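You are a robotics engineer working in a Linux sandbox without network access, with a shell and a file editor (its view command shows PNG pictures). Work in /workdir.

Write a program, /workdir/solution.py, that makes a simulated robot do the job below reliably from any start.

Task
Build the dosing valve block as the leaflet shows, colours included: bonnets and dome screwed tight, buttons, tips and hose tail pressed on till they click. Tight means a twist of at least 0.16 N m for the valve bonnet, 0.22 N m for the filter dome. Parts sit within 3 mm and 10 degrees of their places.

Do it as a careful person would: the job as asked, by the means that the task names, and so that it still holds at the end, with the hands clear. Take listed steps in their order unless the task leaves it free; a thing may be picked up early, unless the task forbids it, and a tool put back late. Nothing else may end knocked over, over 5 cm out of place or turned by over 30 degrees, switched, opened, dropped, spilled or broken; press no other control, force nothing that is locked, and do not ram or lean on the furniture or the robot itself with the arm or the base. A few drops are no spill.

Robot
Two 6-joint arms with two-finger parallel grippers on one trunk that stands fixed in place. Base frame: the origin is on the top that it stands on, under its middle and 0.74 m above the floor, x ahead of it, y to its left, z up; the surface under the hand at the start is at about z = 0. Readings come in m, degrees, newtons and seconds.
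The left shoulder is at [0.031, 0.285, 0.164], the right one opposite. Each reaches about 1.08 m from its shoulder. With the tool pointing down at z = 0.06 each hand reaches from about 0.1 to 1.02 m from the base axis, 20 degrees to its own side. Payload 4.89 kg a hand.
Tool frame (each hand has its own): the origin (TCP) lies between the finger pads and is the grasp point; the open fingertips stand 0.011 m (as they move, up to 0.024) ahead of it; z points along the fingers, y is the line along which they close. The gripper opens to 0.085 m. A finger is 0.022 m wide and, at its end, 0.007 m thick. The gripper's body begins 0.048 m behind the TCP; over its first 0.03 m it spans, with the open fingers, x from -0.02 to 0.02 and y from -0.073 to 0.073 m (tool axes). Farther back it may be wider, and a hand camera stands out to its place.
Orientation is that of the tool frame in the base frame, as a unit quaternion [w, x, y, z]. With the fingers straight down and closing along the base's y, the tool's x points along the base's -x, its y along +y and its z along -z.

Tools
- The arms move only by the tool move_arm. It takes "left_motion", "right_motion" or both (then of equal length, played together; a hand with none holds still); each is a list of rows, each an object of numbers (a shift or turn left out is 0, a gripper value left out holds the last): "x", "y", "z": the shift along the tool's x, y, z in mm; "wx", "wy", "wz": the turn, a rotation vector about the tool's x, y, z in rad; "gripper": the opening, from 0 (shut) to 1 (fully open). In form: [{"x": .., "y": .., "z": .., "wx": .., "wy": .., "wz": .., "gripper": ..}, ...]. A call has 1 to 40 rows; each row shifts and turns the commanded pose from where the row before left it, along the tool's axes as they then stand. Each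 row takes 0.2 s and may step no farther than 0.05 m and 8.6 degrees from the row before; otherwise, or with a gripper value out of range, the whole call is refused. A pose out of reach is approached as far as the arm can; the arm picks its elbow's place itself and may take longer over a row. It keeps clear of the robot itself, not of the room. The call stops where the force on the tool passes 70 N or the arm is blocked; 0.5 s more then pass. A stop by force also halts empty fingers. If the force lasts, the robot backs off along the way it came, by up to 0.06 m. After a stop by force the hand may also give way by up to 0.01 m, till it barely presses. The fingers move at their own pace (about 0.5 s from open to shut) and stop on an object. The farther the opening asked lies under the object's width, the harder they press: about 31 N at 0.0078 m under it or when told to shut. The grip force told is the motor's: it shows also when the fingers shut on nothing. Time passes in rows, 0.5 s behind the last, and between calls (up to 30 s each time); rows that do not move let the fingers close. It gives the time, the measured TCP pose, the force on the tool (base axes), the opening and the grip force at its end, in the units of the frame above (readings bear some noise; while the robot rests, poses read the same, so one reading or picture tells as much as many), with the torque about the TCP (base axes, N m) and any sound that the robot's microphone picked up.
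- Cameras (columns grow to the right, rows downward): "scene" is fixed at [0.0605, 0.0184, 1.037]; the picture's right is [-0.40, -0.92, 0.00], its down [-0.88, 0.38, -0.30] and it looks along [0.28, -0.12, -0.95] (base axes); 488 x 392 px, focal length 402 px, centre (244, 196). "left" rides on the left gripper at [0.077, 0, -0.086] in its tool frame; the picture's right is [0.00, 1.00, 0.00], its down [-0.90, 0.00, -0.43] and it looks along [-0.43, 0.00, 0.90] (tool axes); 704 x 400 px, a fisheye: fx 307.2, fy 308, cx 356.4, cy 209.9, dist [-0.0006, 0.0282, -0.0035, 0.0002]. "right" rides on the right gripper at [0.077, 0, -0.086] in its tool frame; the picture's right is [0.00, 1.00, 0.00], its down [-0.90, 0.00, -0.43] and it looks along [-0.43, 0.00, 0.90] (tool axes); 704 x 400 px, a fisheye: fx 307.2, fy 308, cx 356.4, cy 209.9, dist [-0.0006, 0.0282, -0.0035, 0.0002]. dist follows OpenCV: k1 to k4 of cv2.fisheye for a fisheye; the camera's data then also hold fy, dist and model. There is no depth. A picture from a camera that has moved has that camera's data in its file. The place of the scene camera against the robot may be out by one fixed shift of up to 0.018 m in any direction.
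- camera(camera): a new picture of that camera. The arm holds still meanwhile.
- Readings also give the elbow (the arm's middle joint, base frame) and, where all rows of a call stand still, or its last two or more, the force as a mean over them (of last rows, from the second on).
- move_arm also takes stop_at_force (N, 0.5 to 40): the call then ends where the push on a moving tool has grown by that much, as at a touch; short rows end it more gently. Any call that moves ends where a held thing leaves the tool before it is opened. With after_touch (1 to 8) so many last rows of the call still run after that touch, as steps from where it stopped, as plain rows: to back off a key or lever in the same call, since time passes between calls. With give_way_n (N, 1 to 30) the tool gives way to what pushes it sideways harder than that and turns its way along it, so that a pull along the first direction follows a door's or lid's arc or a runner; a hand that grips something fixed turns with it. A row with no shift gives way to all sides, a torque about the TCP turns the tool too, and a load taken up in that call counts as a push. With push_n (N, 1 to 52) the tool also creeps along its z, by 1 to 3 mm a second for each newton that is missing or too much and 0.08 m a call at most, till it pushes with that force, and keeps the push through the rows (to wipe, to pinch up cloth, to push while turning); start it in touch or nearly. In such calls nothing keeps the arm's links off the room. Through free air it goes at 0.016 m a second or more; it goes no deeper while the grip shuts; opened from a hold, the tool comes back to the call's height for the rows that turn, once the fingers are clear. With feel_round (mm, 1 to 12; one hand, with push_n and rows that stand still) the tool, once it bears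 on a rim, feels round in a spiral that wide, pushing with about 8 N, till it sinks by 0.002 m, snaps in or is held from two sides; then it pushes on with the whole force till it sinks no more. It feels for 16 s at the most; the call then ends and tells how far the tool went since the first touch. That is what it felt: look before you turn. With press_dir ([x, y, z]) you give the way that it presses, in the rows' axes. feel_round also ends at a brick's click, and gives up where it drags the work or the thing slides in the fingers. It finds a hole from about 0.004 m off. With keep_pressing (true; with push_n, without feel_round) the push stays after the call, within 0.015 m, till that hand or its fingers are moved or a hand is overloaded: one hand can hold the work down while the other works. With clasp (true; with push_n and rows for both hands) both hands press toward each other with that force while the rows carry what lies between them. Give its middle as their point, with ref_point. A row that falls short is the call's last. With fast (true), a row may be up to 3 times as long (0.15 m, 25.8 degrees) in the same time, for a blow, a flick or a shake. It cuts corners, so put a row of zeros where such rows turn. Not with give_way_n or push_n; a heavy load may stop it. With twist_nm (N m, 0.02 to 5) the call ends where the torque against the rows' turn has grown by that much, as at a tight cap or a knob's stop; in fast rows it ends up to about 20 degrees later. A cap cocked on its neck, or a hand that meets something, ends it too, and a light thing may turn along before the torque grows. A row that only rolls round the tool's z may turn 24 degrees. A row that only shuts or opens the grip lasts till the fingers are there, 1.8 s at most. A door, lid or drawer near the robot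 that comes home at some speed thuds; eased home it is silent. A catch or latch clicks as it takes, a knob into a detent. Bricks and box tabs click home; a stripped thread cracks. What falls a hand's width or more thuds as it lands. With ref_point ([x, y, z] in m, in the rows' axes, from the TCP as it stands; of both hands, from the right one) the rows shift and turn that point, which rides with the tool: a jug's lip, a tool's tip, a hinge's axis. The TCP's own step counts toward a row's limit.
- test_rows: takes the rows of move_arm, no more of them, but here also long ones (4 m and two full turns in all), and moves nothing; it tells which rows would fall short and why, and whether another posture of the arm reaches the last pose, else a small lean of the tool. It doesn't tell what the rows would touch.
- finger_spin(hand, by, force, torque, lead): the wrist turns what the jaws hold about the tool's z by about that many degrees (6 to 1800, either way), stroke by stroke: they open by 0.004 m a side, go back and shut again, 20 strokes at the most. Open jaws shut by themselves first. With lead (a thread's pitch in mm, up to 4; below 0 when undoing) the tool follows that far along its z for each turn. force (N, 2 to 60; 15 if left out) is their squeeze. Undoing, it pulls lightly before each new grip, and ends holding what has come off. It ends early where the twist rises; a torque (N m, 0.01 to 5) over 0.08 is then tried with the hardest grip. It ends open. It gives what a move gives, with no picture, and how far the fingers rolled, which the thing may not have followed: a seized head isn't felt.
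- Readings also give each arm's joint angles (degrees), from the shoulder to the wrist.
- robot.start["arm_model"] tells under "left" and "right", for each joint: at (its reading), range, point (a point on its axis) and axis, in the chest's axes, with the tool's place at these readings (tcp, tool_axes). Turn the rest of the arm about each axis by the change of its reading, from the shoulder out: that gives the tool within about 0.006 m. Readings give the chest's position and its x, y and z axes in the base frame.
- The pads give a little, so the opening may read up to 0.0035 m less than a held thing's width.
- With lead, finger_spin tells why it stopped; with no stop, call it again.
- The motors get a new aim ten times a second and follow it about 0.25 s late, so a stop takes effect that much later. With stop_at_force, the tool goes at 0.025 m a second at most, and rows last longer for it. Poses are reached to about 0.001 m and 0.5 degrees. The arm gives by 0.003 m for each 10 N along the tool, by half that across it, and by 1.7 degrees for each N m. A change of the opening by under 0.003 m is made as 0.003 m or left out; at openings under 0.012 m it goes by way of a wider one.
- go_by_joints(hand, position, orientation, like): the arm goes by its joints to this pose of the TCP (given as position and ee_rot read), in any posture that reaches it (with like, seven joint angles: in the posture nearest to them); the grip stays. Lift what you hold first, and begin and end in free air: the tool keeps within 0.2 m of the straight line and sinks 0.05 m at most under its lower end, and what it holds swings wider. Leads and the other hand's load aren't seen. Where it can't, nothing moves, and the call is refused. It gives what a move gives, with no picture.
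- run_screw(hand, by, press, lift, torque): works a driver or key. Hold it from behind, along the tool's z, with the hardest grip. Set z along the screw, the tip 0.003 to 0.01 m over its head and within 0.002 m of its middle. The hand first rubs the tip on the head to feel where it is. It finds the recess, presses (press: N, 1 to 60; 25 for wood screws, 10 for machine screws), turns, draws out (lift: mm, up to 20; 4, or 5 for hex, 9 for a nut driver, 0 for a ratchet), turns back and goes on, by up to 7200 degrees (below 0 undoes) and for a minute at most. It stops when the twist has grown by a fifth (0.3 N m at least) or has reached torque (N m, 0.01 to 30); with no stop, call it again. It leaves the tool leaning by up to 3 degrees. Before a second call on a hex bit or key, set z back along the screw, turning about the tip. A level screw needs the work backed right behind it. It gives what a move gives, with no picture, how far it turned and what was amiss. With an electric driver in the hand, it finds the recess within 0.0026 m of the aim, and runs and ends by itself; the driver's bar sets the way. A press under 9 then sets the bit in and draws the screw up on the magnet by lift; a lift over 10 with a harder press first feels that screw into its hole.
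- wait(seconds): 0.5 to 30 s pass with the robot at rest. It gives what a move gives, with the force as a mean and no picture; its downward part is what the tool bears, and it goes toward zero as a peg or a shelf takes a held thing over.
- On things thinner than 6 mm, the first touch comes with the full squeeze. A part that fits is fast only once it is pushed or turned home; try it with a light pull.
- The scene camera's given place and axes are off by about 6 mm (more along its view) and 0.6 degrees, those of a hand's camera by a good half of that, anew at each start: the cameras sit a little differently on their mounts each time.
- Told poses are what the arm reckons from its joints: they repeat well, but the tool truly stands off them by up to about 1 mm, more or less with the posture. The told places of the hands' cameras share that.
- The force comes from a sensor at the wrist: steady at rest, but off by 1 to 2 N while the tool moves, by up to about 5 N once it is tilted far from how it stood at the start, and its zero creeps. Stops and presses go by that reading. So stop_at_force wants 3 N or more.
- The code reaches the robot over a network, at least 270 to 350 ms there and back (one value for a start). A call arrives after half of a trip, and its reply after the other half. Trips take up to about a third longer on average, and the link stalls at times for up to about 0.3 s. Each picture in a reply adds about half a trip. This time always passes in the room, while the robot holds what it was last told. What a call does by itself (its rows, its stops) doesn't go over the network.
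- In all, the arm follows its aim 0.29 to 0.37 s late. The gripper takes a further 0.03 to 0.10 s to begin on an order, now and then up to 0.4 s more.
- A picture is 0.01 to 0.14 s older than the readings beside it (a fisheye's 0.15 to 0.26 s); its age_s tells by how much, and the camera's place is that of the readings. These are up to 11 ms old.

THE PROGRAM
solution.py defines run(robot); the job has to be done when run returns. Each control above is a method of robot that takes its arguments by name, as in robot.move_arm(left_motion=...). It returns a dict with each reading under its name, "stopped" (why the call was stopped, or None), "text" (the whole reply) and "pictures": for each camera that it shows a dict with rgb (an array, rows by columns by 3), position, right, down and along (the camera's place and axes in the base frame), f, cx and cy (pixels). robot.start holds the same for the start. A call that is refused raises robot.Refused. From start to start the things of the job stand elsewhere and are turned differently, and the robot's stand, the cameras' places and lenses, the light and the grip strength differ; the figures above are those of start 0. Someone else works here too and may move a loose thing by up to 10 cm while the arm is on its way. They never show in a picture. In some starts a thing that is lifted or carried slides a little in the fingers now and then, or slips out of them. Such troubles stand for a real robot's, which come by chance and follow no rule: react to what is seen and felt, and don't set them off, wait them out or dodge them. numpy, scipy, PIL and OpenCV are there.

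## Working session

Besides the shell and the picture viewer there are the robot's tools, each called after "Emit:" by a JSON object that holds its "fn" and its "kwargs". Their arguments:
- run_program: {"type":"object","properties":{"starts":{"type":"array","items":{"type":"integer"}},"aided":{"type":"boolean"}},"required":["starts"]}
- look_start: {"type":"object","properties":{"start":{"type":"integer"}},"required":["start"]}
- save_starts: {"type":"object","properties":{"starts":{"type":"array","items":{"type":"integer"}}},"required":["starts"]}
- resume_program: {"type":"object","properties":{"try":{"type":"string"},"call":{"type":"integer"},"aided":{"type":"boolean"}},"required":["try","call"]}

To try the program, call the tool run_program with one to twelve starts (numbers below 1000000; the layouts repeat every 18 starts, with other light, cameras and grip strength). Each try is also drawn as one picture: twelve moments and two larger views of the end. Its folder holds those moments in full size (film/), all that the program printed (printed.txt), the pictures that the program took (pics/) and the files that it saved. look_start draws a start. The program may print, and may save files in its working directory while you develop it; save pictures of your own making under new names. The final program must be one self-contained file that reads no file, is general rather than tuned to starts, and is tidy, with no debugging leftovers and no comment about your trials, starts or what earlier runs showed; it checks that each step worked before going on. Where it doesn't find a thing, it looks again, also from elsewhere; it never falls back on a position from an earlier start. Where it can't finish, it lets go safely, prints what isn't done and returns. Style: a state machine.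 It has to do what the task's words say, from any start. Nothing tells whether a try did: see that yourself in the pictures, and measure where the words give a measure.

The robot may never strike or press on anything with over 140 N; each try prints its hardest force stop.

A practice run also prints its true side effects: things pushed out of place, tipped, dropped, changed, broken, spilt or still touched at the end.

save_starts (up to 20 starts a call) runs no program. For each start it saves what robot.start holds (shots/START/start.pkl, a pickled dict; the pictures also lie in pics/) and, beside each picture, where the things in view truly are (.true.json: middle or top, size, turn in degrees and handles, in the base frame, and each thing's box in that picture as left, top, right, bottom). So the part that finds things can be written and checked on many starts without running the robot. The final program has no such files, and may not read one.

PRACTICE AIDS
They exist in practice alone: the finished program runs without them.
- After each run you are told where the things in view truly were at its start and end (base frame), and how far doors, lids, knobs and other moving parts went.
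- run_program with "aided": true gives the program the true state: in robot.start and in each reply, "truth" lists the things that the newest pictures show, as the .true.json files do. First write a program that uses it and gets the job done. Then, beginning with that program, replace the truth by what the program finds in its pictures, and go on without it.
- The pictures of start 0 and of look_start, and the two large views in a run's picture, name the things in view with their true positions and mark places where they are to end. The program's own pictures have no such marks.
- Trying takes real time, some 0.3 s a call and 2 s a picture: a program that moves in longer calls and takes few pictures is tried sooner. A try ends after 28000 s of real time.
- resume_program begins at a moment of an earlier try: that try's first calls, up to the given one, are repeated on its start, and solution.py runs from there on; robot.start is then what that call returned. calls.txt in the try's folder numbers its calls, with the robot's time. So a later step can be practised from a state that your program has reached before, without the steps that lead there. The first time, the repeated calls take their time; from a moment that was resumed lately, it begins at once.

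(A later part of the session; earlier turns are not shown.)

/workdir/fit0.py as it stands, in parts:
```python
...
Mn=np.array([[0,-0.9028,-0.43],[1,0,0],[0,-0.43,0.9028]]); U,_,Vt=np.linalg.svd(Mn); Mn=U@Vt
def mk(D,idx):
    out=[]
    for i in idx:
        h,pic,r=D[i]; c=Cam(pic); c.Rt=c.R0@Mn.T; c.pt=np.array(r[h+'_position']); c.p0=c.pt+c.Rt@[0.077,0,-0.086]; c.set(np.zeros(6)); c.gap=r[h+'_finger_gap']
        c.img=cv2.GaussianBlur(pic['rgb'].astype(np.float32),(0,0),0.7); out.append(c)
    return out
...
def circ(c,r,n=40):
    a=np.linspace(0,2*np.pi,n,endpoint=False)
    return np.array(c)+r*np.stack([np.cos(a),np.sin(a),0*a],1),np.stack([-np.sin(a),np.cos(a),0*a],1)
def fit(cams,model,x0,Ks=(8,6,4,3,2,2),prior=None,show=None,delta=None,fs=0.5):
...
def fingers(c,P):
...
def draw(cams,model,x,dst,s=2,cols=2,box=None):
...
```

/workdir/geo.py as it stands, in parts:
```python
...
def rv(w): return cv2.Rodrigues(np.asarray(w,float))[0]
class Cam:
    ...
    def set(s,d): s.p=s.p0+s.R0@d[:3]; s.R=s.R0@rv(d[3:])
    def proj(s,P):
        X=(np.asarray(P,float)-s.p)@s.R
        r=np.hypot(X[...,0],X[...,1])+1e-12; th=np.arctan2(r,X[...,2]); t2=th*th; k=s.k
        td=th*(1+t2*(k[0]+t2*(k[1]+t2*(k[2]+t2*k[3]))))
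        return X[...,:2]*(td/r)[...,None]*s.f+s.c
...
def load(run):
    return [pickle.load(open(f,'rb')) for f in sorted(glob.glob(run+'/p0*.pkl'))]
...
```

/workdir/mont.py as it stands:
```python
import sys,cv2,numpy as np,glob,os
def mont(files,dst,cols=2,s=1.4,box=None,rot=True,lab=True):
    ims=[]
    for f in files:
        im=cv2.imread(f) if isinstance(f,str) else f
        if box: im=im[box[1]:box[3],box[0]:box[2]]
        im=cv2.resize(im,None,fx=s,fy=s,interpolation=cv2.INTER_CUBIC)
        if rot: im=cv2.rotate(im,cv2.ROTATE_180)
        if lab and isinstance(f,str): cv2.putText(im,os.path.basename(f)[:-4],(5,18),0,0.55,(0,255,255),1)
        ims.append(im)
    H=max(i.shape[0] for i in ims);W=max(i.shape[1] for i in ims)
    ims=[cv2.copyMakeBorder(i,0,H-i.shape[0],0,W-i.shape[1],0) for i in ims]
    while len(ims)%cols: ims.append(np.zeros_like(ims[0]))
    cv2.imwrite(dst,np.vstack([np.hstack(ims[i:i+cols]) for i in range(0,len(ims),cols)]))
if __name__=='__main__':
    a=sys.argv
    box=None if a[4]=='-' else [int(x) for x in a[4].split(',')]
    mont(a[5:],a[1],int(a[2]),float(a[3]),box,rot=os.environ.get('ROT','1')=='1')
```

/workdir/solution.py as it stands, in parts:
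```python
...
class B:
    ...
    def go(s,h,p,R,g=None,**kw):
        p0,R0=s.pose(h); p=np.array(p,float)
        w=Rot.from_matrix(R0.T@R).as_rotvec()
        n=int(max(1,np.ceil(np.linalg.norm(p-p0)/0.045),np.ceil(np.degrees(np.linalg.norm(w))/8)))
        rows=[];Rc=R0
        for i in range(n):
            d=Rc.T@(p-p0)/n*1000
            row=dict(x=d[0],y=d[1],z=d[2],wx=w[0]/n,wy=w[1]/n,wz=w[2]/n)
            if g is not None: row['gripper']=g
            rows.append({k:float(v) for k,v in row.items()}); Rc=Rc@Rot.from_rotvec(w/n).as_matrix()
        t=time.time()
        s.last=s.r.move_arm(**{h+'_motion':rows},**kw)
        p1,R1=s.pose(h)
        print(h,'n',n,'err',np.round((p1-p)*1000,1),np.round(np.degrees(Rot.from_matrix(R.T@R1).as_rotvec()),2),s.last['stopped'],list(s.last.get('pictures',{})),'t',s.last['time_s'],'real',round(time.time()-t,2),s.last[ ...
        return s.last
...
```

```bash
cd /workdir; cat > t1.py <<'E'
from fit0 import *
names='dx dy dz rx ry rz X Y Z yaw pitch front hb Rb rb Rr rr h0 h1 Rb0 rb0 hb0 rin zin xf xb yl yr'.split()
x0=[0,0,0,0,0,0,424.5,-96.5,47,0,89,52,15,15,11.5,24,19.5,5.5,7,15,11,15,4,5,-69,24,111,-111]
def model(x,c,v):
    d=dict(zip(names,x)); Ps=[];Ts=[];V=[]
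    cl=rv([0,0,-np.radians(d['yaw'])])@(c.p*1000-[d['X'],d['Y'],d['Z']])
    def add(cen,r,n=40,f=None):
        P,T=circ(cen,r,n); Ps.append(P);Ts.append(T); V.append(np.ones(n,bool) if f is None else f(P))
    def occ(P):
        ok=np.ones(len(P),bool)
        for y in(-d['pitch'],0,d['pitch']):
            for h in np.linspace(1,d['hb'],8):
                Q=P+(cl-P)*((h-P[:,2])/(cl[2]-P[:,2]))[:,None]
                ok&=np.hypot(Q[:,0],Q[:,1]-y)>d['Rb']+1
        return ok
    for y in(0,-d['pitch']):
        add([0,y,0],d['Rr'],60,occ);add([0,y,0],d['rr'],60,occ);add([0,y,d['hb']],d['Rb']);add([0,y,d['hb']],d['rb']);add([-d['front'],y,0],d['h1'],30,occ)
        def f(P,y=y):
            Q=P+(cl-P)*((d['hb']-P[:,2])/(cl[2]-P[:,2]))[:,None]; return np.hypot(Q[:,0],Q[:,1]-y)<d['rb']-1
        add([0,y,d['zin']],d['rin'],20,f)
    y=d['pitch'];add([0,y,d['hb0']],d['Rb0']);add([0,y,d['hb0']],d['rb0']);add([-d['front'],y,0],d['h0'],30,occ)
    co=np.array([[d['xf'],d['yl'],0],[d['xf'],d['yr'],0],[d['xb'],d['yr'],0],[d['xb'],d['yl'],0]])
    for i in range(4):
        a,b=co[i],co[(i+1)%4]; P=a+np.linspace(.05,.95,20)[:,None]*(b-a); Ps.append(P);Ts.append(np.tile((b-a)/np.linalg.norm(b-a),(20,1)));V.append(occ(P))
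    R=rv([0,0,np.radians(d['yaw'])])
    return (np.vstack(Ps)@R.T+[d['X'],d['Y'],d['Z']])/1000,np.vstack(Ts)@R.T,np.concatenate(V)
if __name__=='__main__':
  for run,idx in [('9',[0,1,2,3,4,5,6,7,8]),('0',[0,1,2,3,4]),('11',[0,1,2,3,4]),('9',[16,17,20,21,22]),('0',[16,17,20,21,22])]:
    D=load('runs/003_start'+run); cams=mk(D,idx)
    pr=np.r_[np.ones(3)*.1,np.ones(3),np.ones(len(x0)-6)*0.02]
    x,obs=fit(cams,model,x0,Ks=(10,10,8,6,4,3,2,2),prior=pr)
    print(' '.join(f'{n}={v:.2f}' for n,v in zip(names,x)))
    if len(idx)>6: draw(cams[1:5],model,x,'v/a.png',1.4); x0=np.r_[np.zeros(6),x[6:]]
E
time python3 t1.py
```

```text
n 4646 med 0.25396283832488464 inl 0.9119672836848902
dx=2.43 dy=-4.96 dz=9.65 rx=0.19 ry=0.15 rz=0.35 X=425.26 Y=-95.53 Z=33.86 yaw=0.01 pitch=90.11 front=52.11 hb=15.81 Rb=11.39 rb=11.39 Rr=25.97 rr=20.42 h0=5.97 h1=7.47 Rb0=15.27 rb0=10.66 hb0=17.63 rin=4.40 zin=9.88 xf=-69.95 xb=29.93 yl=124.71 yr=-108.81
n 2757 med 0.14384348825815485 inl 0.9056945955749003
dx=-2.97 dy=-6.08 dz=18.40 rx=0.13 ry=-0.21 rz=-0.38 X=425.30 Y=-94.86 Z=29.41 yaw=0.20 pitch=89.91 front=51.90 hb=15.86 Rb=11.37 rb=11.37 Rr=25.91 rr=20.40 h0=5.98 h1=7.47 Rb0=15.73 rb0=15.73 hb0=6.68 rin=8.61 zin=-13.64 xf=-69.73 xb=29.88 yl=124.74 yr=-102.82
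n 2891 med 0.1909501652942308 inl 0.886890349360083
dx=-0.67 dy=-21.22 dz=39.33 rx=-0.13 ry=0.05 rz=0.47 X=425.78 Y=-95.64 Z=-4.64 yaw=-0.36 pitch=90.06 front=52.03 hb=15.79 Rb=11.34 rb=11.34 Rr=25.96 rr=20.39 h0=5.81 h1=7.37 Rb0=13.61 rb0=13.62 hb0=14.65 rin=-0.02 zin=1.48 xf=-69.86 xb=29.91 yl=124.77 yr=-102.02
n 1913 med 0.11781802792959604 inl 0.9539989545216937
dx=-0.52 dy=-2.63 dz=4.06 rx=0.19 ry=0.11 rz=-0.01 X=425.04 Y=-95.07 Z=38.07 yaw=0.04 pitch=90.00 front=52.07 hb=15.85 Rb=11.35 rb=11.35 Rr=25.95 rr=20.39 h0=5.99 h1=7.48 Rb0=10.66 rb0=10.66 hb0=17.96 rin=-0.00 zin=1.30 xf=-69.81 xb=29.82 yl=125.08 yr=-108.93
n 1359 med 0.5828317329450424 inl 0.5599705665930832
dx=-3.77 dy=-2.46 dz=-1.73 rx=-0.11 ry=0.92 rz=-0.12 X=422.17 Y=-94.84 Z=45.25 yaw=0.17 pitch=92.05 front=49.73 hb=8.91 Rb=8.54 rb=8.57 Rr=23.19 rr=23.17 h0=4.31 h1=7.57 Rb0=13.09 rb0=13.11 hb0=2.70 rin=4.56 zin=0.77 xf=-68.30 xb=23.11 yl=123.92 yr=-109.39
real	4m22.622s
user	5m17.368s
sys	0m0.230s
```

View /workdir/v/a.png

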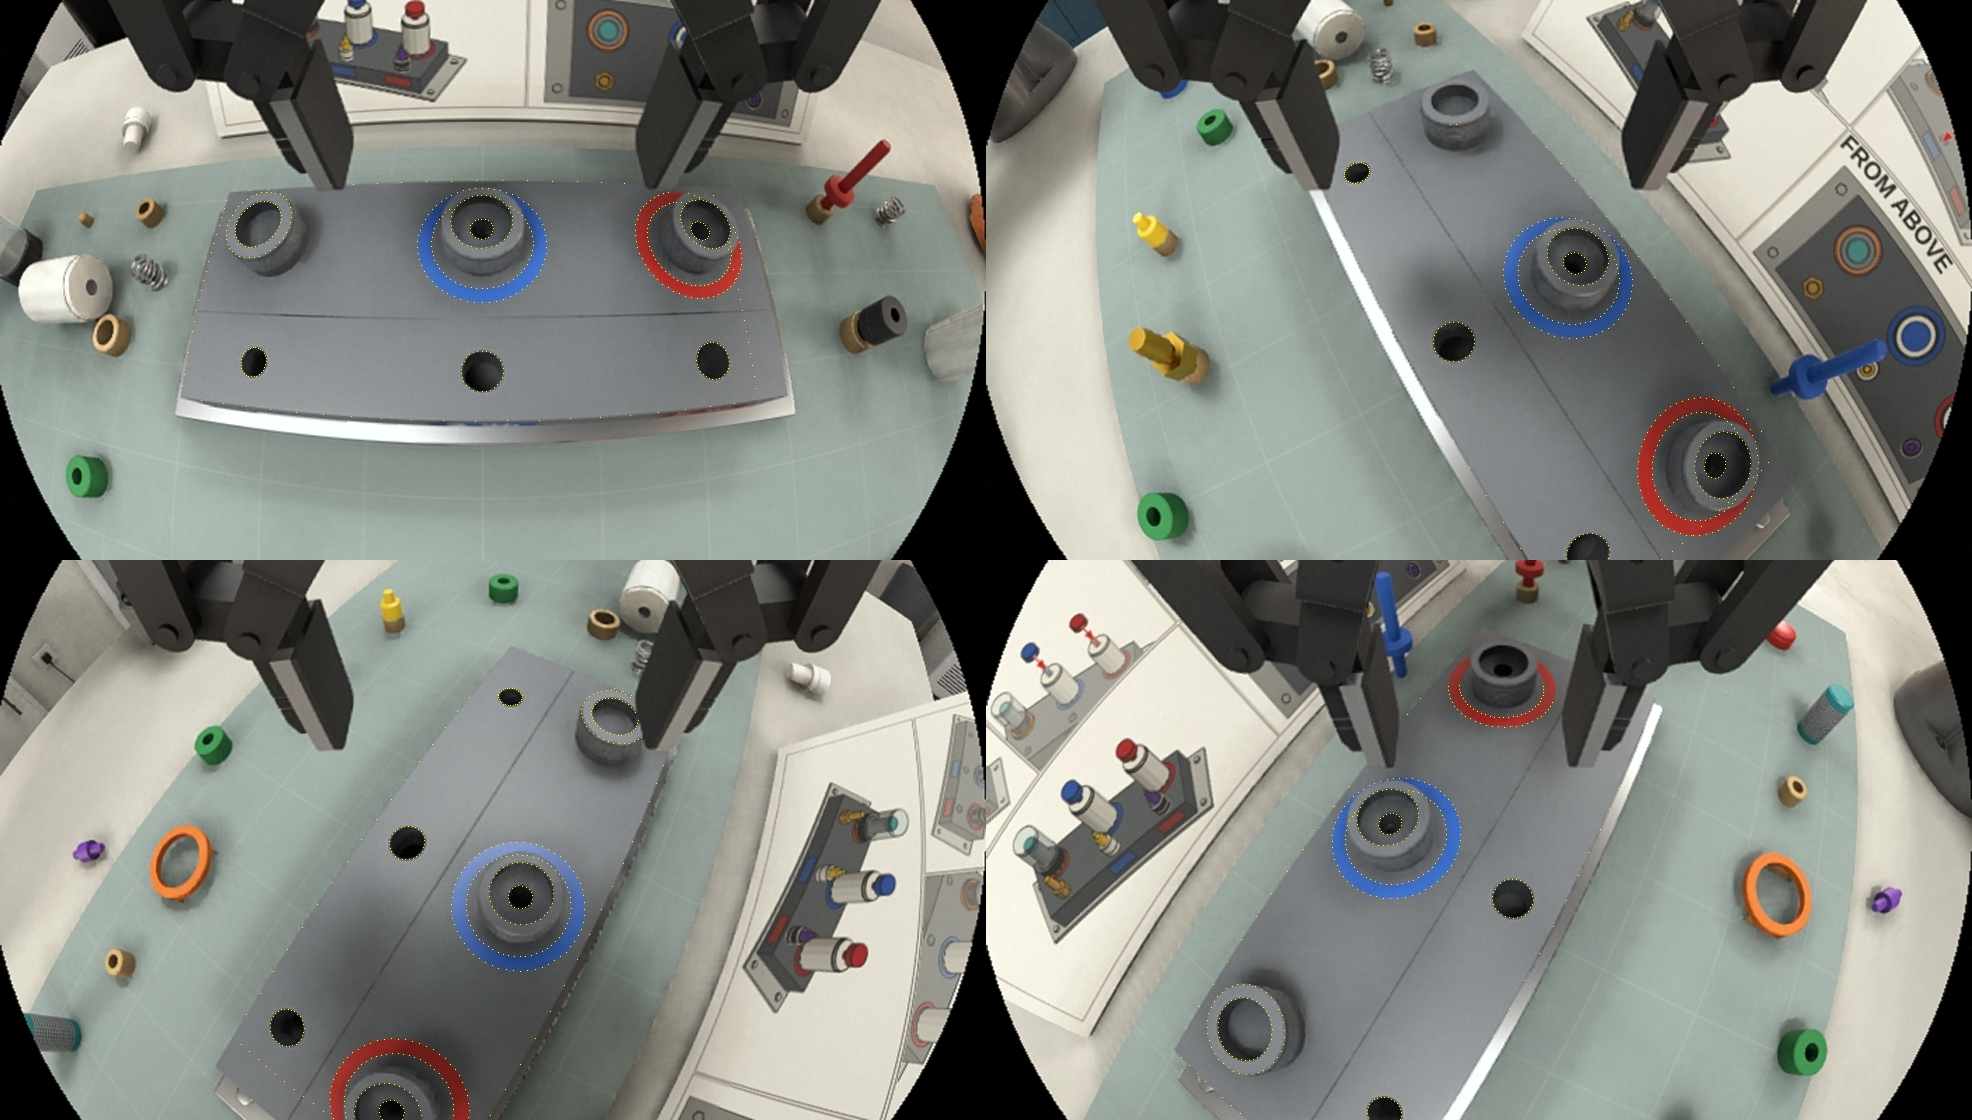

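```bash
cd /workdir; cat > t2.py <<'E'
from fit0 import *
from mont import mont
D=load('runs/003_start9')
R=mk(D,range(16)); L=mk(D,range(16,23))
# degenerate direction (tool z) fixed by block top = 43
def fix(cams,d,Z):
    d=np.array(d,float); d[:3]-=(43-Z)*Mn[2]
    print(d)
    for c in cams: c.set(d*[1e-3,1e-3,1e-3,.01745,.01745,.01745])
fix(R,[2.43,-4.96,9.65,.19,.15,.35],33.86); fix(L,[-.52,-2.63,4.06,.19,.11,-.01],38.07)
def view(c,P,size,n=300,up=(0,0,1)):
    P=np.array(P,float); d=P-c.p; d/=np.linalg.norm(d); r=np.cross(d,up); r/=np.linalg.norm(r); u=np.cross(r,d)
    g=np.linspace(-size/2,size/2,n); Q=P+g[None,:,None]*r-g[:,None,None]*u
    uv=c.proj(Q).astype(np.float32); im=cv2.remap(c.rgb[...,::-1].copy(),uv[...,0],uv[...,1],cv2.INTER_CUBIC)
    cv2.putText(im,f'{np.degrees(np.arccos(-d[2])):.0f}deg {size*1000:.0f}mm',(2,12),0,0.45,(0,255,255),1)
    return im
def best(cams,P,k=2,side=True):
    sc=[]
    for c in cams:
        P=np.array(P,float); uv=c.proj(P); d=P-c.p; n=np.linalg.norm(d)
        ok=40<uv[0]<660 and 40<uv[1]<360 and not fingers(c,P+np.array([[0,0,0],[0,0,.02],[0,0,-.01]])).any()
        sc.append(ok*np.hypot(d[0],d[1])/n/n**1.5)
    return [cams[i] for i in np.argsort(sc)[::-1][:k]]
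if __name__=='__main__':
    ims=[]
    for P,s in [([.465,-.305,.045],.08),([.497,-.194,.045],.08),([.465,-.375,.019],.04),([.385,-.305,.027],.05),([.547,.18,.011],.05),([.243,-.3,.03],.06),([.255,-.165,.019],.06),([.365,-.395,.035],.08),([.406,.156,.029],.08),([.275,-.395,.017],.04),([.255,.045,.026],.04),([.161,-.209,.007],.04),([.435,.255,.037],.08),([.255,-.035,.032],.06),([.213,-.098,.016],.04)]:
        for c in best(R+L,P): ims.append(view(c,P,s))
    mont(ims,'v/a.png',6,1,rot=False)
E
python3 t2.py
```

```text
[ 2.43 -1.03  1.4   0.19  0.15  0.35]
[-0.52 -0.51 -0.39  0.19  0.11 -0.01]
```

View /workdir/v/a.png

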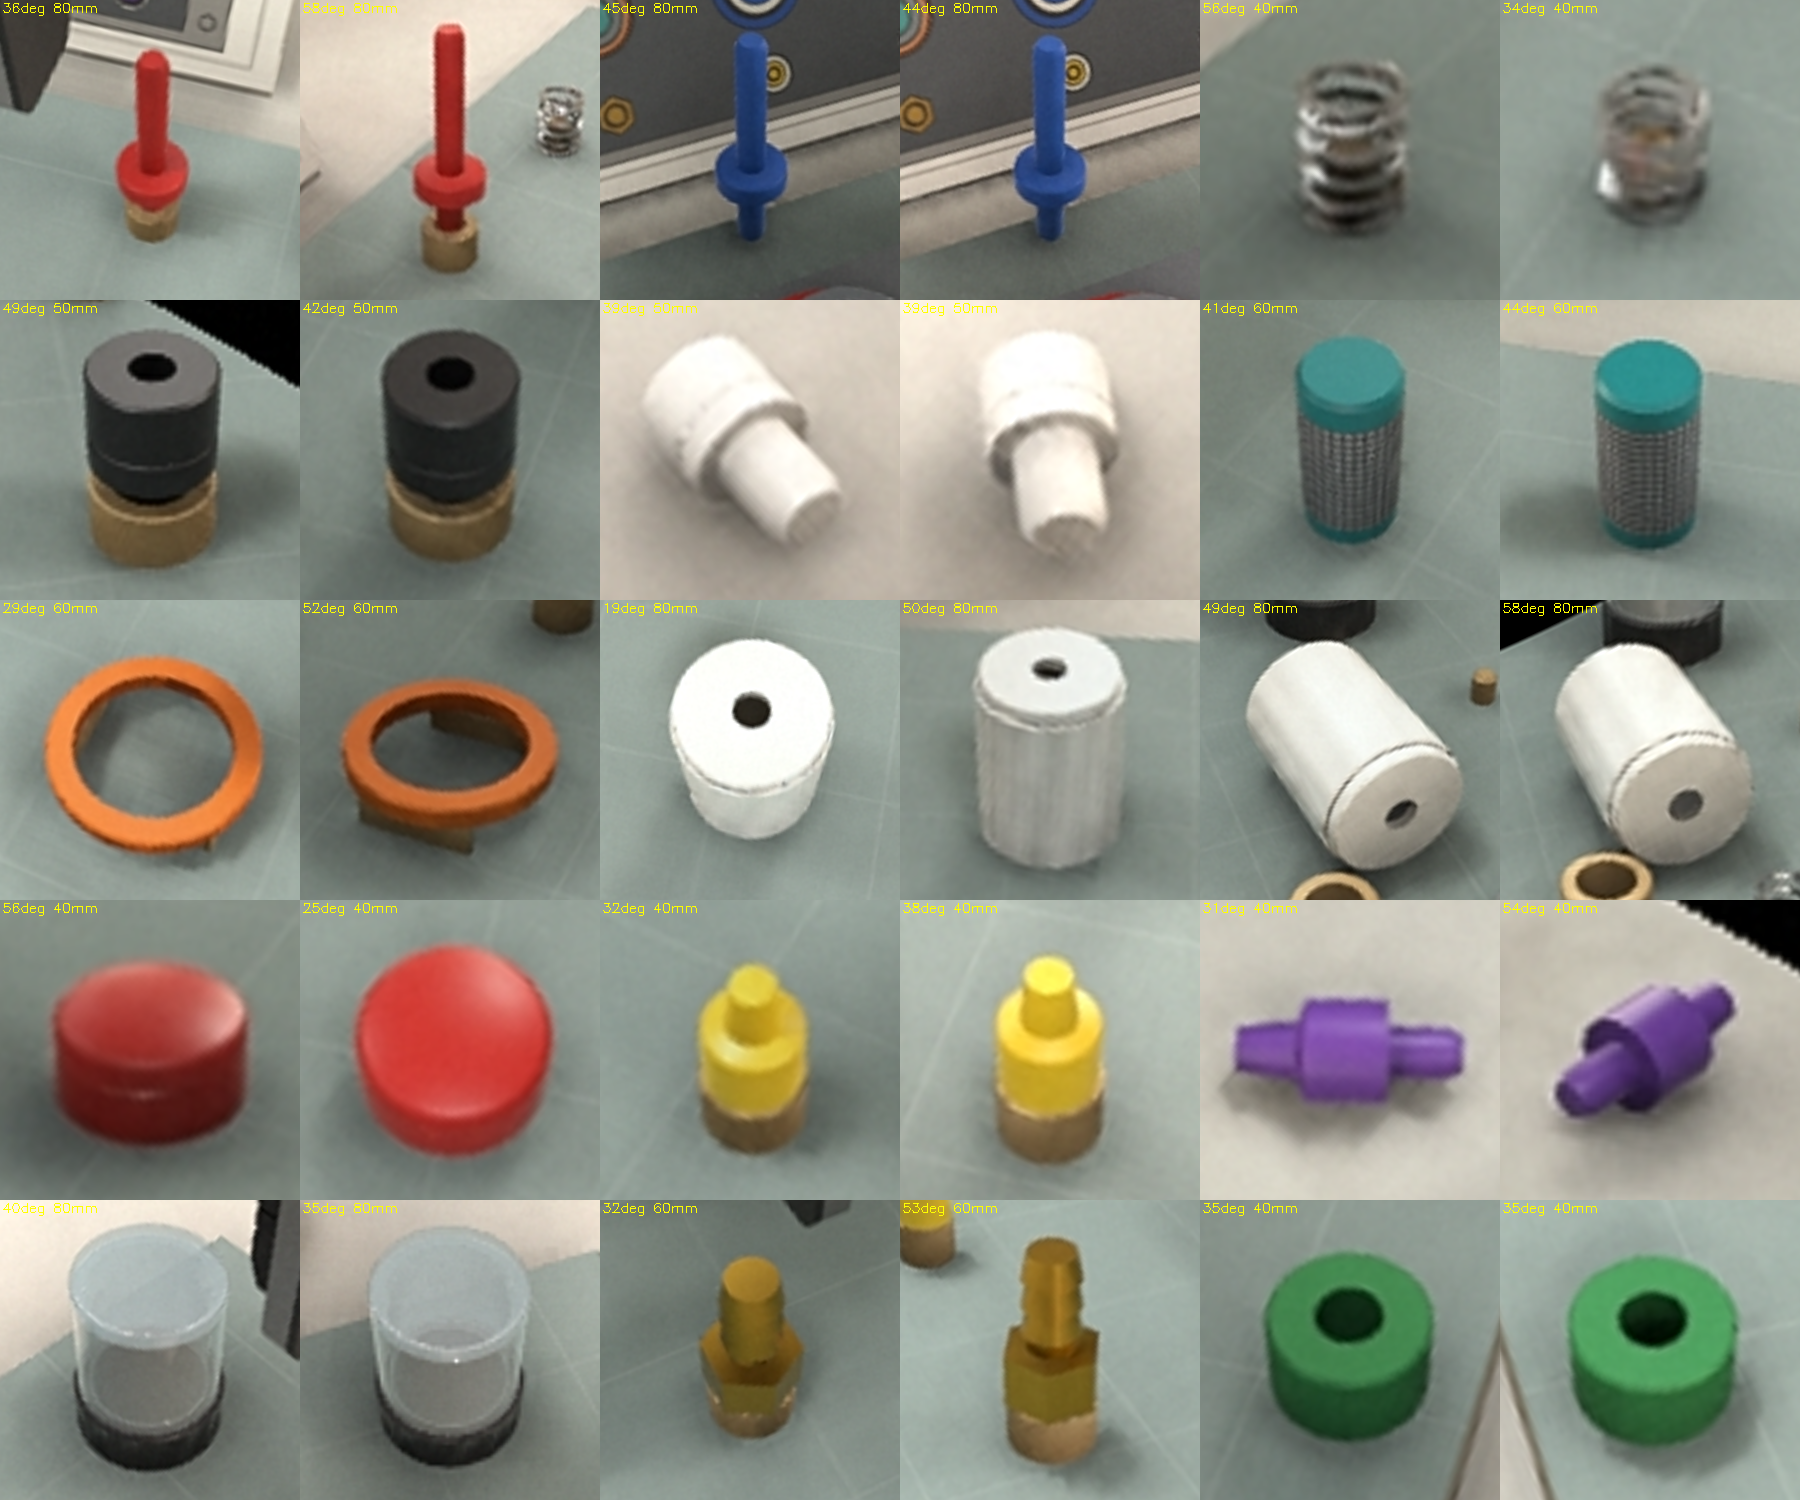

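```bash
cd /workdir; cat shots/7/pics/*.true.json | python3 -c "
import sys,re
s=sys.stdin.read()
for m in re.findall(r'\{\"name\": \"(?:leaflet|table|filter dome)[^}]*\}',s): print(m)"
cat > t3.py <<'E'
from fit0 import *
from mont import mont
import json
ims=[]
for s in range(18):
    d=pickle.load(open(f'shots/{s}/start.pkl','rb'))
    T=[t for c in['scene','left','right'] for t in json.load(open(f'shots/{s}/pics/000_{c}.true.json'))['things'] if t['name']=='black nozzle'][0]
    o=np.array(T['centre'])-[.385,-.305,.027]
    best=None
    for h in['right','left']:
        c=Cam(d['pictures'][h]); a=np.radians(52)
        S,Y=np.meshgrid(np.arange(.16,0,-.0007),np.arange(.11,-.28,-.0007),indexing='ij')
        P=np.stack([.535+S*np.cos(a),Y,S*np.sin(a)],-1)+o
        uv=c.proj(P).astype(np.float32); im=cv2.remap(c.rgb[...,::-1].copy(),uv[...,0],uv[...,1],cv2.INTER_CUBIC)
        sc=(im.max(2)>8).mean()/np.linalg.norm(P[150,400]-c.p)
        if best is None or sc>best[0]: best=(sc,im)
    im=best[1]; cv2.putText(im,str(s),(2,20),0,0.7,(0,255,255),2); ims.append(im)
mont(ims,'v/a.png',3,1,rot=False)
E
python3 t3.py
```

```text
{"name": "filter dome", "centre": [0.385, 0.255, 0.037], "size": [0.042, 0.042, 0.056], "yaw": -90.0, "tilt": 0, "foot_top_z": [0.009, 0.065], "box": [309, -117, 359, -58]}
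{"name": "leaflet", "centre": [0.573, -0.088, 0.133], "size": [0.42, 0.193, 0.265], "yaw": -89.0, "tilt": 0, "foot_top_z": [0.0, 0.265], "box": [-5, 5, 252, 274]}
{"name": "table football ball", "centre": [0.335, 0.355, 0.022], "size": [0.034, 0.034, 0.034], "yaw": 90.0, "tilt": 0, "foot_top_z": [0.005, 0.039], "box": [414, -131, 455, -96]}
{"name": "filter dome", "centre": [0.385, 0.255, 0.037], "size": [0.042, 0.042, 0.056], "yaw": -90.0, "tilt": 0, "foot_top_z": [0.009, 0.065]}
{"name": "leaflet", "centre": [0.573, -0.088, 0.133], "size": [0.42, 0.193, 0.265], "yaw": -89.0, "tilt": 0, "foot_top_z": [0.0, 0.265], "box": [400, 0, 718, 253]}
{"name": "table football ball", "centre": [0.335, 0.355, 0.022], "size": [0.034, 0.034, 0.034], "yaw": 90.0, "tilt": 0, "foot_top_z": [0.005, 0.039]}
{"name": "filter dome", "centre": [0.385, 0.255, 0.037], "size": [0.042, 0.042, 0.056], "yaw": -90.0, "tilt": 0, "foot_top_z": [0.009, 0.065], "box": [178, 176, 190, 190]}
{"name": "leaflet", "centre": [0.573, -0.088, 0.133], "size": [0.42, 0.193, 0.265], "yaw": -89.0, "tilt": 0, "foot_top_z": [0.0, 0.265], "box": [206, 100, 306, 170]}
{"name": "table football ball", "centre": [0.335, 0.355, 0.022], "size": [0.034, 0.034, 0.034], "yaw": 90.0, "tilt": 0, "foot_top_z": [0.005, 0.039], "box": [158, 191, 166, 198]}
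```

View /workdir/v/a.png

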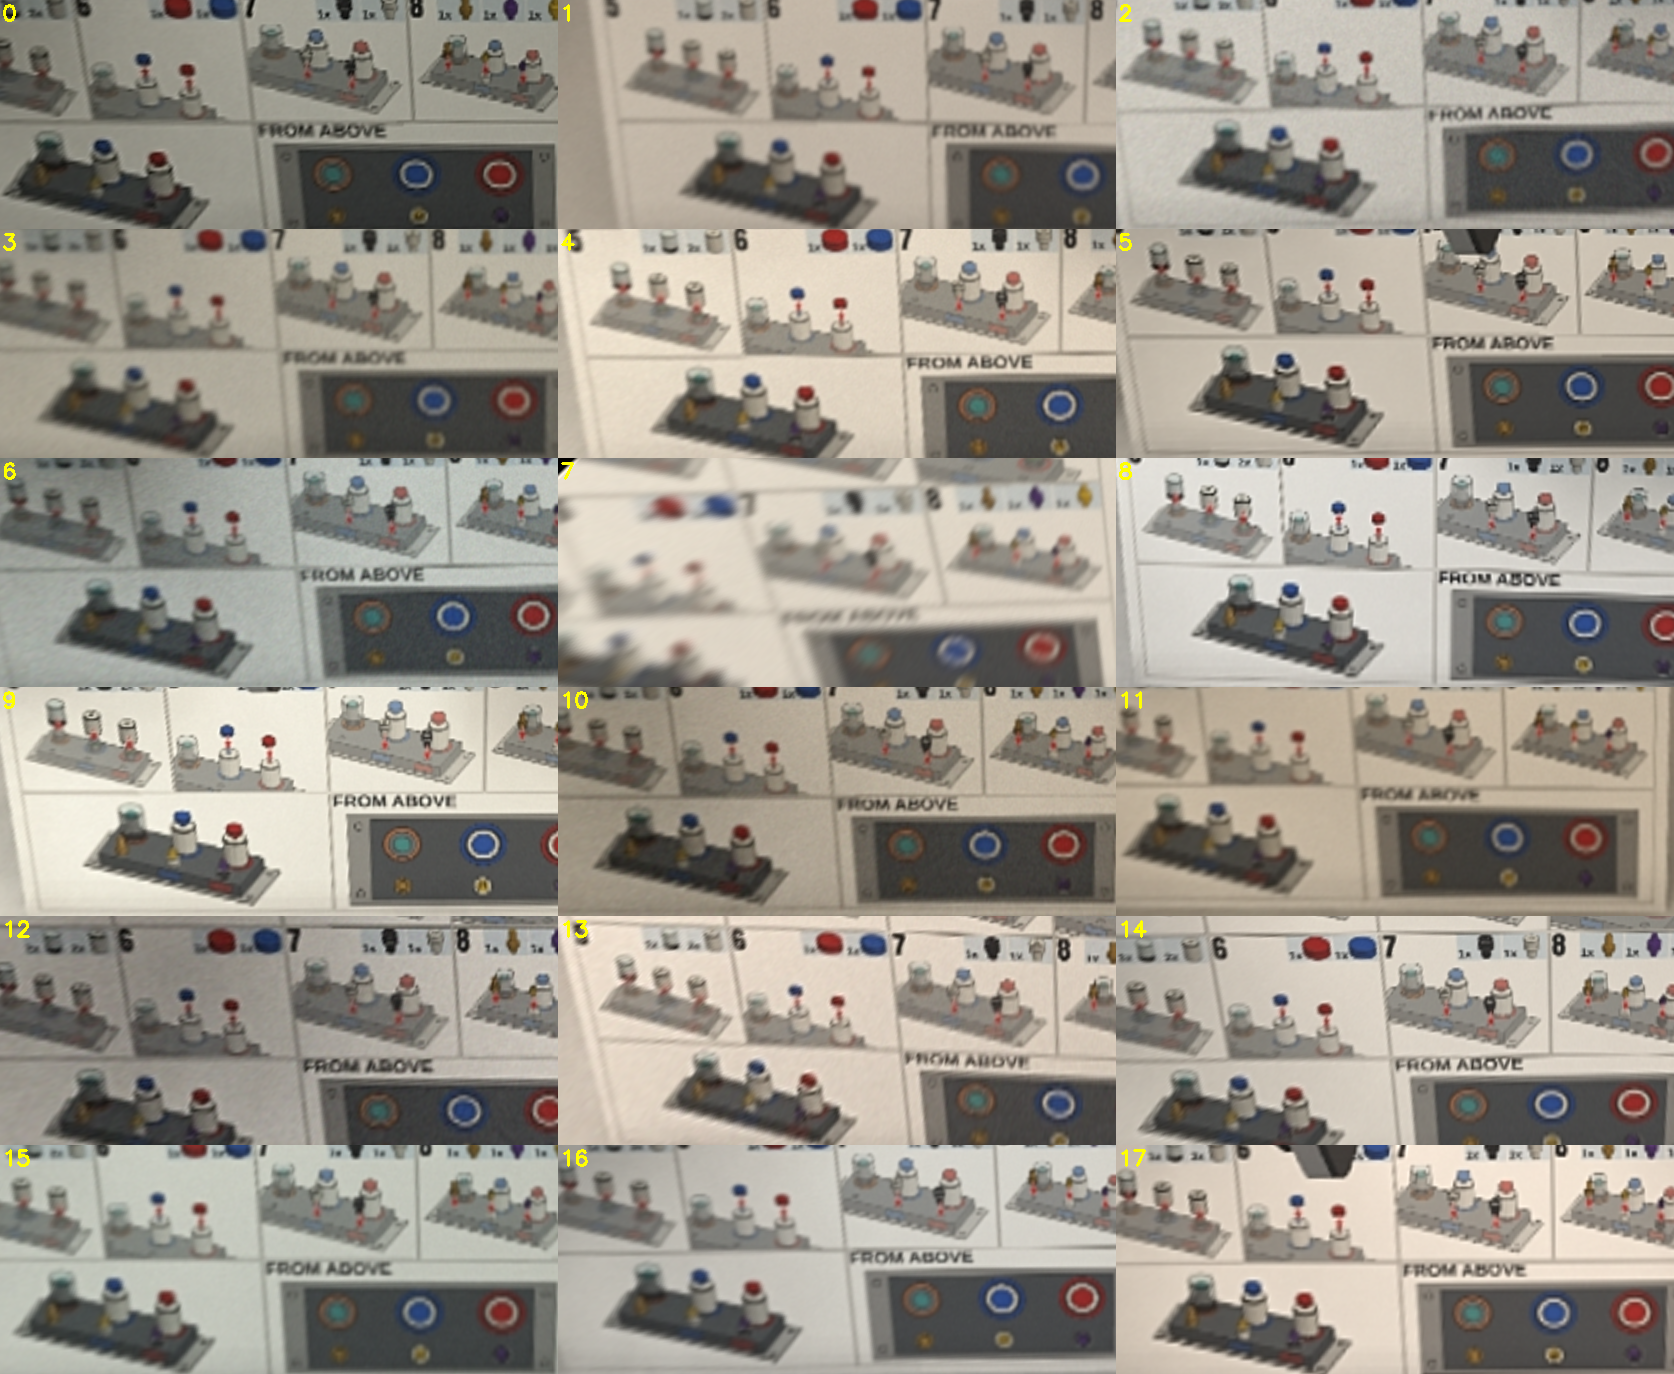

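```bash
cd /workdir; cat > exp.py <<'E'
import numpy as np, os, sys, time, pickle
from scipy.spatial.transform import Rotation as Rot
np.set_printoptions(suppress=True,linewidth=200,precision=2)
def q2R(q): return Rot.from_quat([q[1],q[2],q[3],q[0]]).as_matrix()
def down(yaw=0,pitch=0):
    return Rot.from_euler('z',yaw,degrees=True).as_matrix()@np.diag([-1.,1,-1])@Rot.from_euler('y',pitch,degrees=True).as_matrix()
LOG=open('log.txt','w')
def log(*a): print(*a,file=LOG,flush=True)
class B:
    def __init__(s,robot):
        s.r=robot; s.last=robot.start; s.a={'left':(0,0),'right':(0,0)}; s.n=0
    def pose(s,h): return np.array(s.last[h+'_position']),q2R(s.last[h+'_ee_rot'])
    def show(s,h,tag=''):
        r=s.last; log(tag,h,np.array(r[h+'_position'])*1000,r[h+'_ee_rot'],'F',r[h+'_force'],'gap',r[h+'_finger_gap'],r[h+'_gripper_force'],r['stopped'],'t',r['time_s'])
    def rows(s,h,rows,tag='',**kw):
        s.last=s.r.move_arm(**{h+'_motion':rows},**kw); s.show(h,tag); return s.last
    def go(s,h,p,yaw=0,tilt=0,g=None,**kw):
        p0,Rc=s.pose(h); p=np.array(p,float); y0,t0=s.a[h]
        n=int(max(1,np.ceil(np.linalg.norm(p-p0)/0.045),np.ceil(np.hypot(yaw-y0,tilt-t0)/7.5)))
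        S=list(np.arange(1,n)/n)+[1-.4/n,1-.1/n,1]
        rows=[];pc=p0
        for f in S:
            pn=p0+f*(p-p0); Rn=down(y0+f*(yaw-y0),t0+f*(tilt-t0))
            d=Rc.T@(pn-pc)*1000; w=Rot.from_matrix(Rc.T@Rn).as_rotvec()
            row=dict(x=d[0],y=d[1],z=d[2],wx=w[0],wy=w[1],wz=w[2])
            if g is not None: row['gripper']=g
            rows.append({k:float(v) for k,v in row.items()}); Rc=Rn; pc=pn
        s.a[h]=(yaw,tilt)
        s.last=s.r.move_arm(**{h+'_motion':rows},**kw)
        p1,R1=s.pose(h)
        log('go',h,p,yaw,tilt,'err',(p1-p)*1000,np.degrees(Rot.from_matrix(Rc.T@R1).as_rotvec()),s.last['stopped'],s.last[h+'_joint angles'],s.last[h+'_force'],s.last[h+'_finger_gap'])
        return s.last
    def pic(s,h):
        r=s.r.camera(camera=h); s.n+=1
        pickle.dump((h,r['pictures'][h],{k:v for k,v in s.last.items() if k not in('pictures','truth')}),open(f'p{s.n:03d}.pkl','wb')); return r
E
cat > solution.py <<'E'
import sys; sys.path.insert(0,'/workdir')
from exp import *
def run(robot):
    b=B(robot); h='right'
    b.go('left',[0.35,0.40,0.30])
    b.go(h,[0.42,-0.10,0.12]); b.pic(h)
    for i in range(3): b.rows(h,[{}],'zero')
    for i in range(4): b.rows(h,[{'x':0.2}],'x.2')
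    for i in range(4): b.rows(h,[{'y':0.3}],'y.3')
    for i in range(2): b.rows(h,[{'y':-0.3}],'y-.3')
    for i in range(2): b.rows(h,[{'z':3}],'z3')
    b.last=robot.wait(seconds=1); b.show(h,'wait')
    for i in range(2): b.rows(h,[{'z':-3}],'z-3')
    for p,y,t in [([.36,-.1,.11],0,25),([.33,-.1,.11],0,50),([.47,-.1,.13],0,-20),([.39,-.06,.11],-90,45),([.39,-.13,.11],80,45),([.39,-.15,.11],0,0),([.39,-.05,.16],0,0)]:
        b.go(h,p,y,t); b.pic(h)
    b.go(h,[.32,-.095,.12])
    b.go(h,[.30,-.095,.05])
    for g in [1,.8,.6,.5,.4,.3,.2,.1,0]:
        b.rows(h,[{'gripper':g},{}],f'g{g}'); b.pic(h)
    for g in [0,.25,.5,.75,1]:
        b.rows(h,[{'gripper':g},{}],f'g{g}')
        b.go(h,[.31,-.095,.04])
        r=b.rows(h,[{'z':10}]*3,'touch mat',stop_at_force=4)
        if g==0: log(r['text'])
        b.last=robot.wait(seconds=.5); b.show(h,'wait')
        b.go(h,[.31,-.095,.05])
    b.go(h,[.31,-.095,.1],g=0)
    b.go(h,[.385,-.14,.1]); b.go(h,[.385,-.14,.072])
    b.rows(h,[{'z':2}]*10,'touch block',stop_at_force=4); b.last=robot.wait(seconds=.5); b.show(h,'wait')
    b.rows(h,[{}],'zero');b.rows(h,[{'z':1}],'z1');b.rows(h,[{'z':1}],'z1');b.rows(h,[{'z':-1}],'z-1');b.rows(h,[{'z':-1}],'z-1')
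    b.go(h,[.385,-.14,.15])
    b.go(h,[.35,-.12,.25],0,0,g=.4)
    b.go('left',[.35,.13,.30],-90,-45); b.pic('left')
    b.go(h,[.35,-.12,.25],90,0,g=.4);b.pic('left')
    b.go(h,[.35,-.12,.25],90,0,g=1);b.pic('left')
    b.go(h,[.35,-.12,.25],-90,0,g=.2);b.pic('left')
    log(robot.test_rows(right_motion=[{'x':250,'y':-100,'z':220}])['text'])
    log(robot.test_rows(right_motion=[{'x':50}]))
E
```

```text
(no output)
```

Emit:
{"fn": "run_program", "kwargs": {"starts": [9]}}

```text
start 9: the program ran to its end; ended at 159 s after 102 calls; force stops 0; side effects: none; picture: runs/004_start9/film.png
truly, at the start (base frame, m): valve seat middle [0.305, 0.115, 0.016], turned -90.0 degrees; blue valve stem middle [0.497, -0.194, 0.045], turned -14.0 degrees; valve spring middle [0.422, 0.093, 0.019], turned 51.0 degrees; white nozzle middle [0.547, 0.18, 0.011], turned -72.0 degrees; valve seat middle [0.213, -0.098, 0.016], turned -53.0 degrees; red valve stem middle [0.465, -0.305, 0.045], turned -90.0 degrees; valve spring middle [0.465, -0.375, 0.019], turned -90.0 degrees; black nozzle middle [0.385, -0.305, 0.027], turned -90.0 degrees; inlet filter middle [0.243, -0.3, 0.03], turned -85.0 degrees; bowl gasket middle [0.255, -0.165, 0.019], turned -90.0 degrees; valve bonnet middle [0.406, 0.156, 0.029], turned -69.0 degrees; blue valve button middle [0.275, 0.205, 0.017], turned -90.0 degrees; yellow metering tip middle [0.255, 0.045, 0.026], turned -90.0 degrees; valve bonnet middle [0.365, -0.395, 0.035], turned -90.0 degrees; red valve button middle [0.275, -0.395, 0.017], turned -90.0 degrees; purple metering tip middle [0.161, -0.209, 0.007], turned -137.0 degrees
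truly, at the end (base frame, m): valve seat middle [0.305, 0.115, 0.016], turned -90.0 degrees; blue valve stem middle [0.497, -0.194, 0.045], turned -14.0 degrees; valve spring middle [0.422, 0.093, 0.019], turned 51.0 degrees; white nozzle middle [0.547, 0.18, 0.011], turned -72.0 degrees; valve seat middle [0.213, -0.098, 0.016], turned -53.0 degrees; red valve stem middle [0.465, -0.305, 0.045], turned -90.0 degrees; black nozzle middle [0.385, -0.305, 0.027], turned -90.0 degrees; inlet filter middle [0.243, -0.3, 0.03], turned -85.0 degrees; bowl gasket middle [0.255, -0.165, 0.019], turned -90.0 degrees; valve bonnet middle [0.382, 0.154, 0.029], turned -175.0 degrees; blue valve button middle [0.275, 0.205, 0.017], turned -90.0 degrees; yellow metering tip middle [0.255, 0.045, 0.026], turned -90.0 degrees; valve bonnet middle [0.365, -0.395, 0.035], turned -90.0 degrees; red valve button middle [0.275, -0.395, 0.017], turned -90.0 degrees; purple metering tip middle [0.161, -0.209, 0.007], turned -137.0 degrees; filter dome middle [0.435, 0.255, 0.037], turned -90.0 degrees
```

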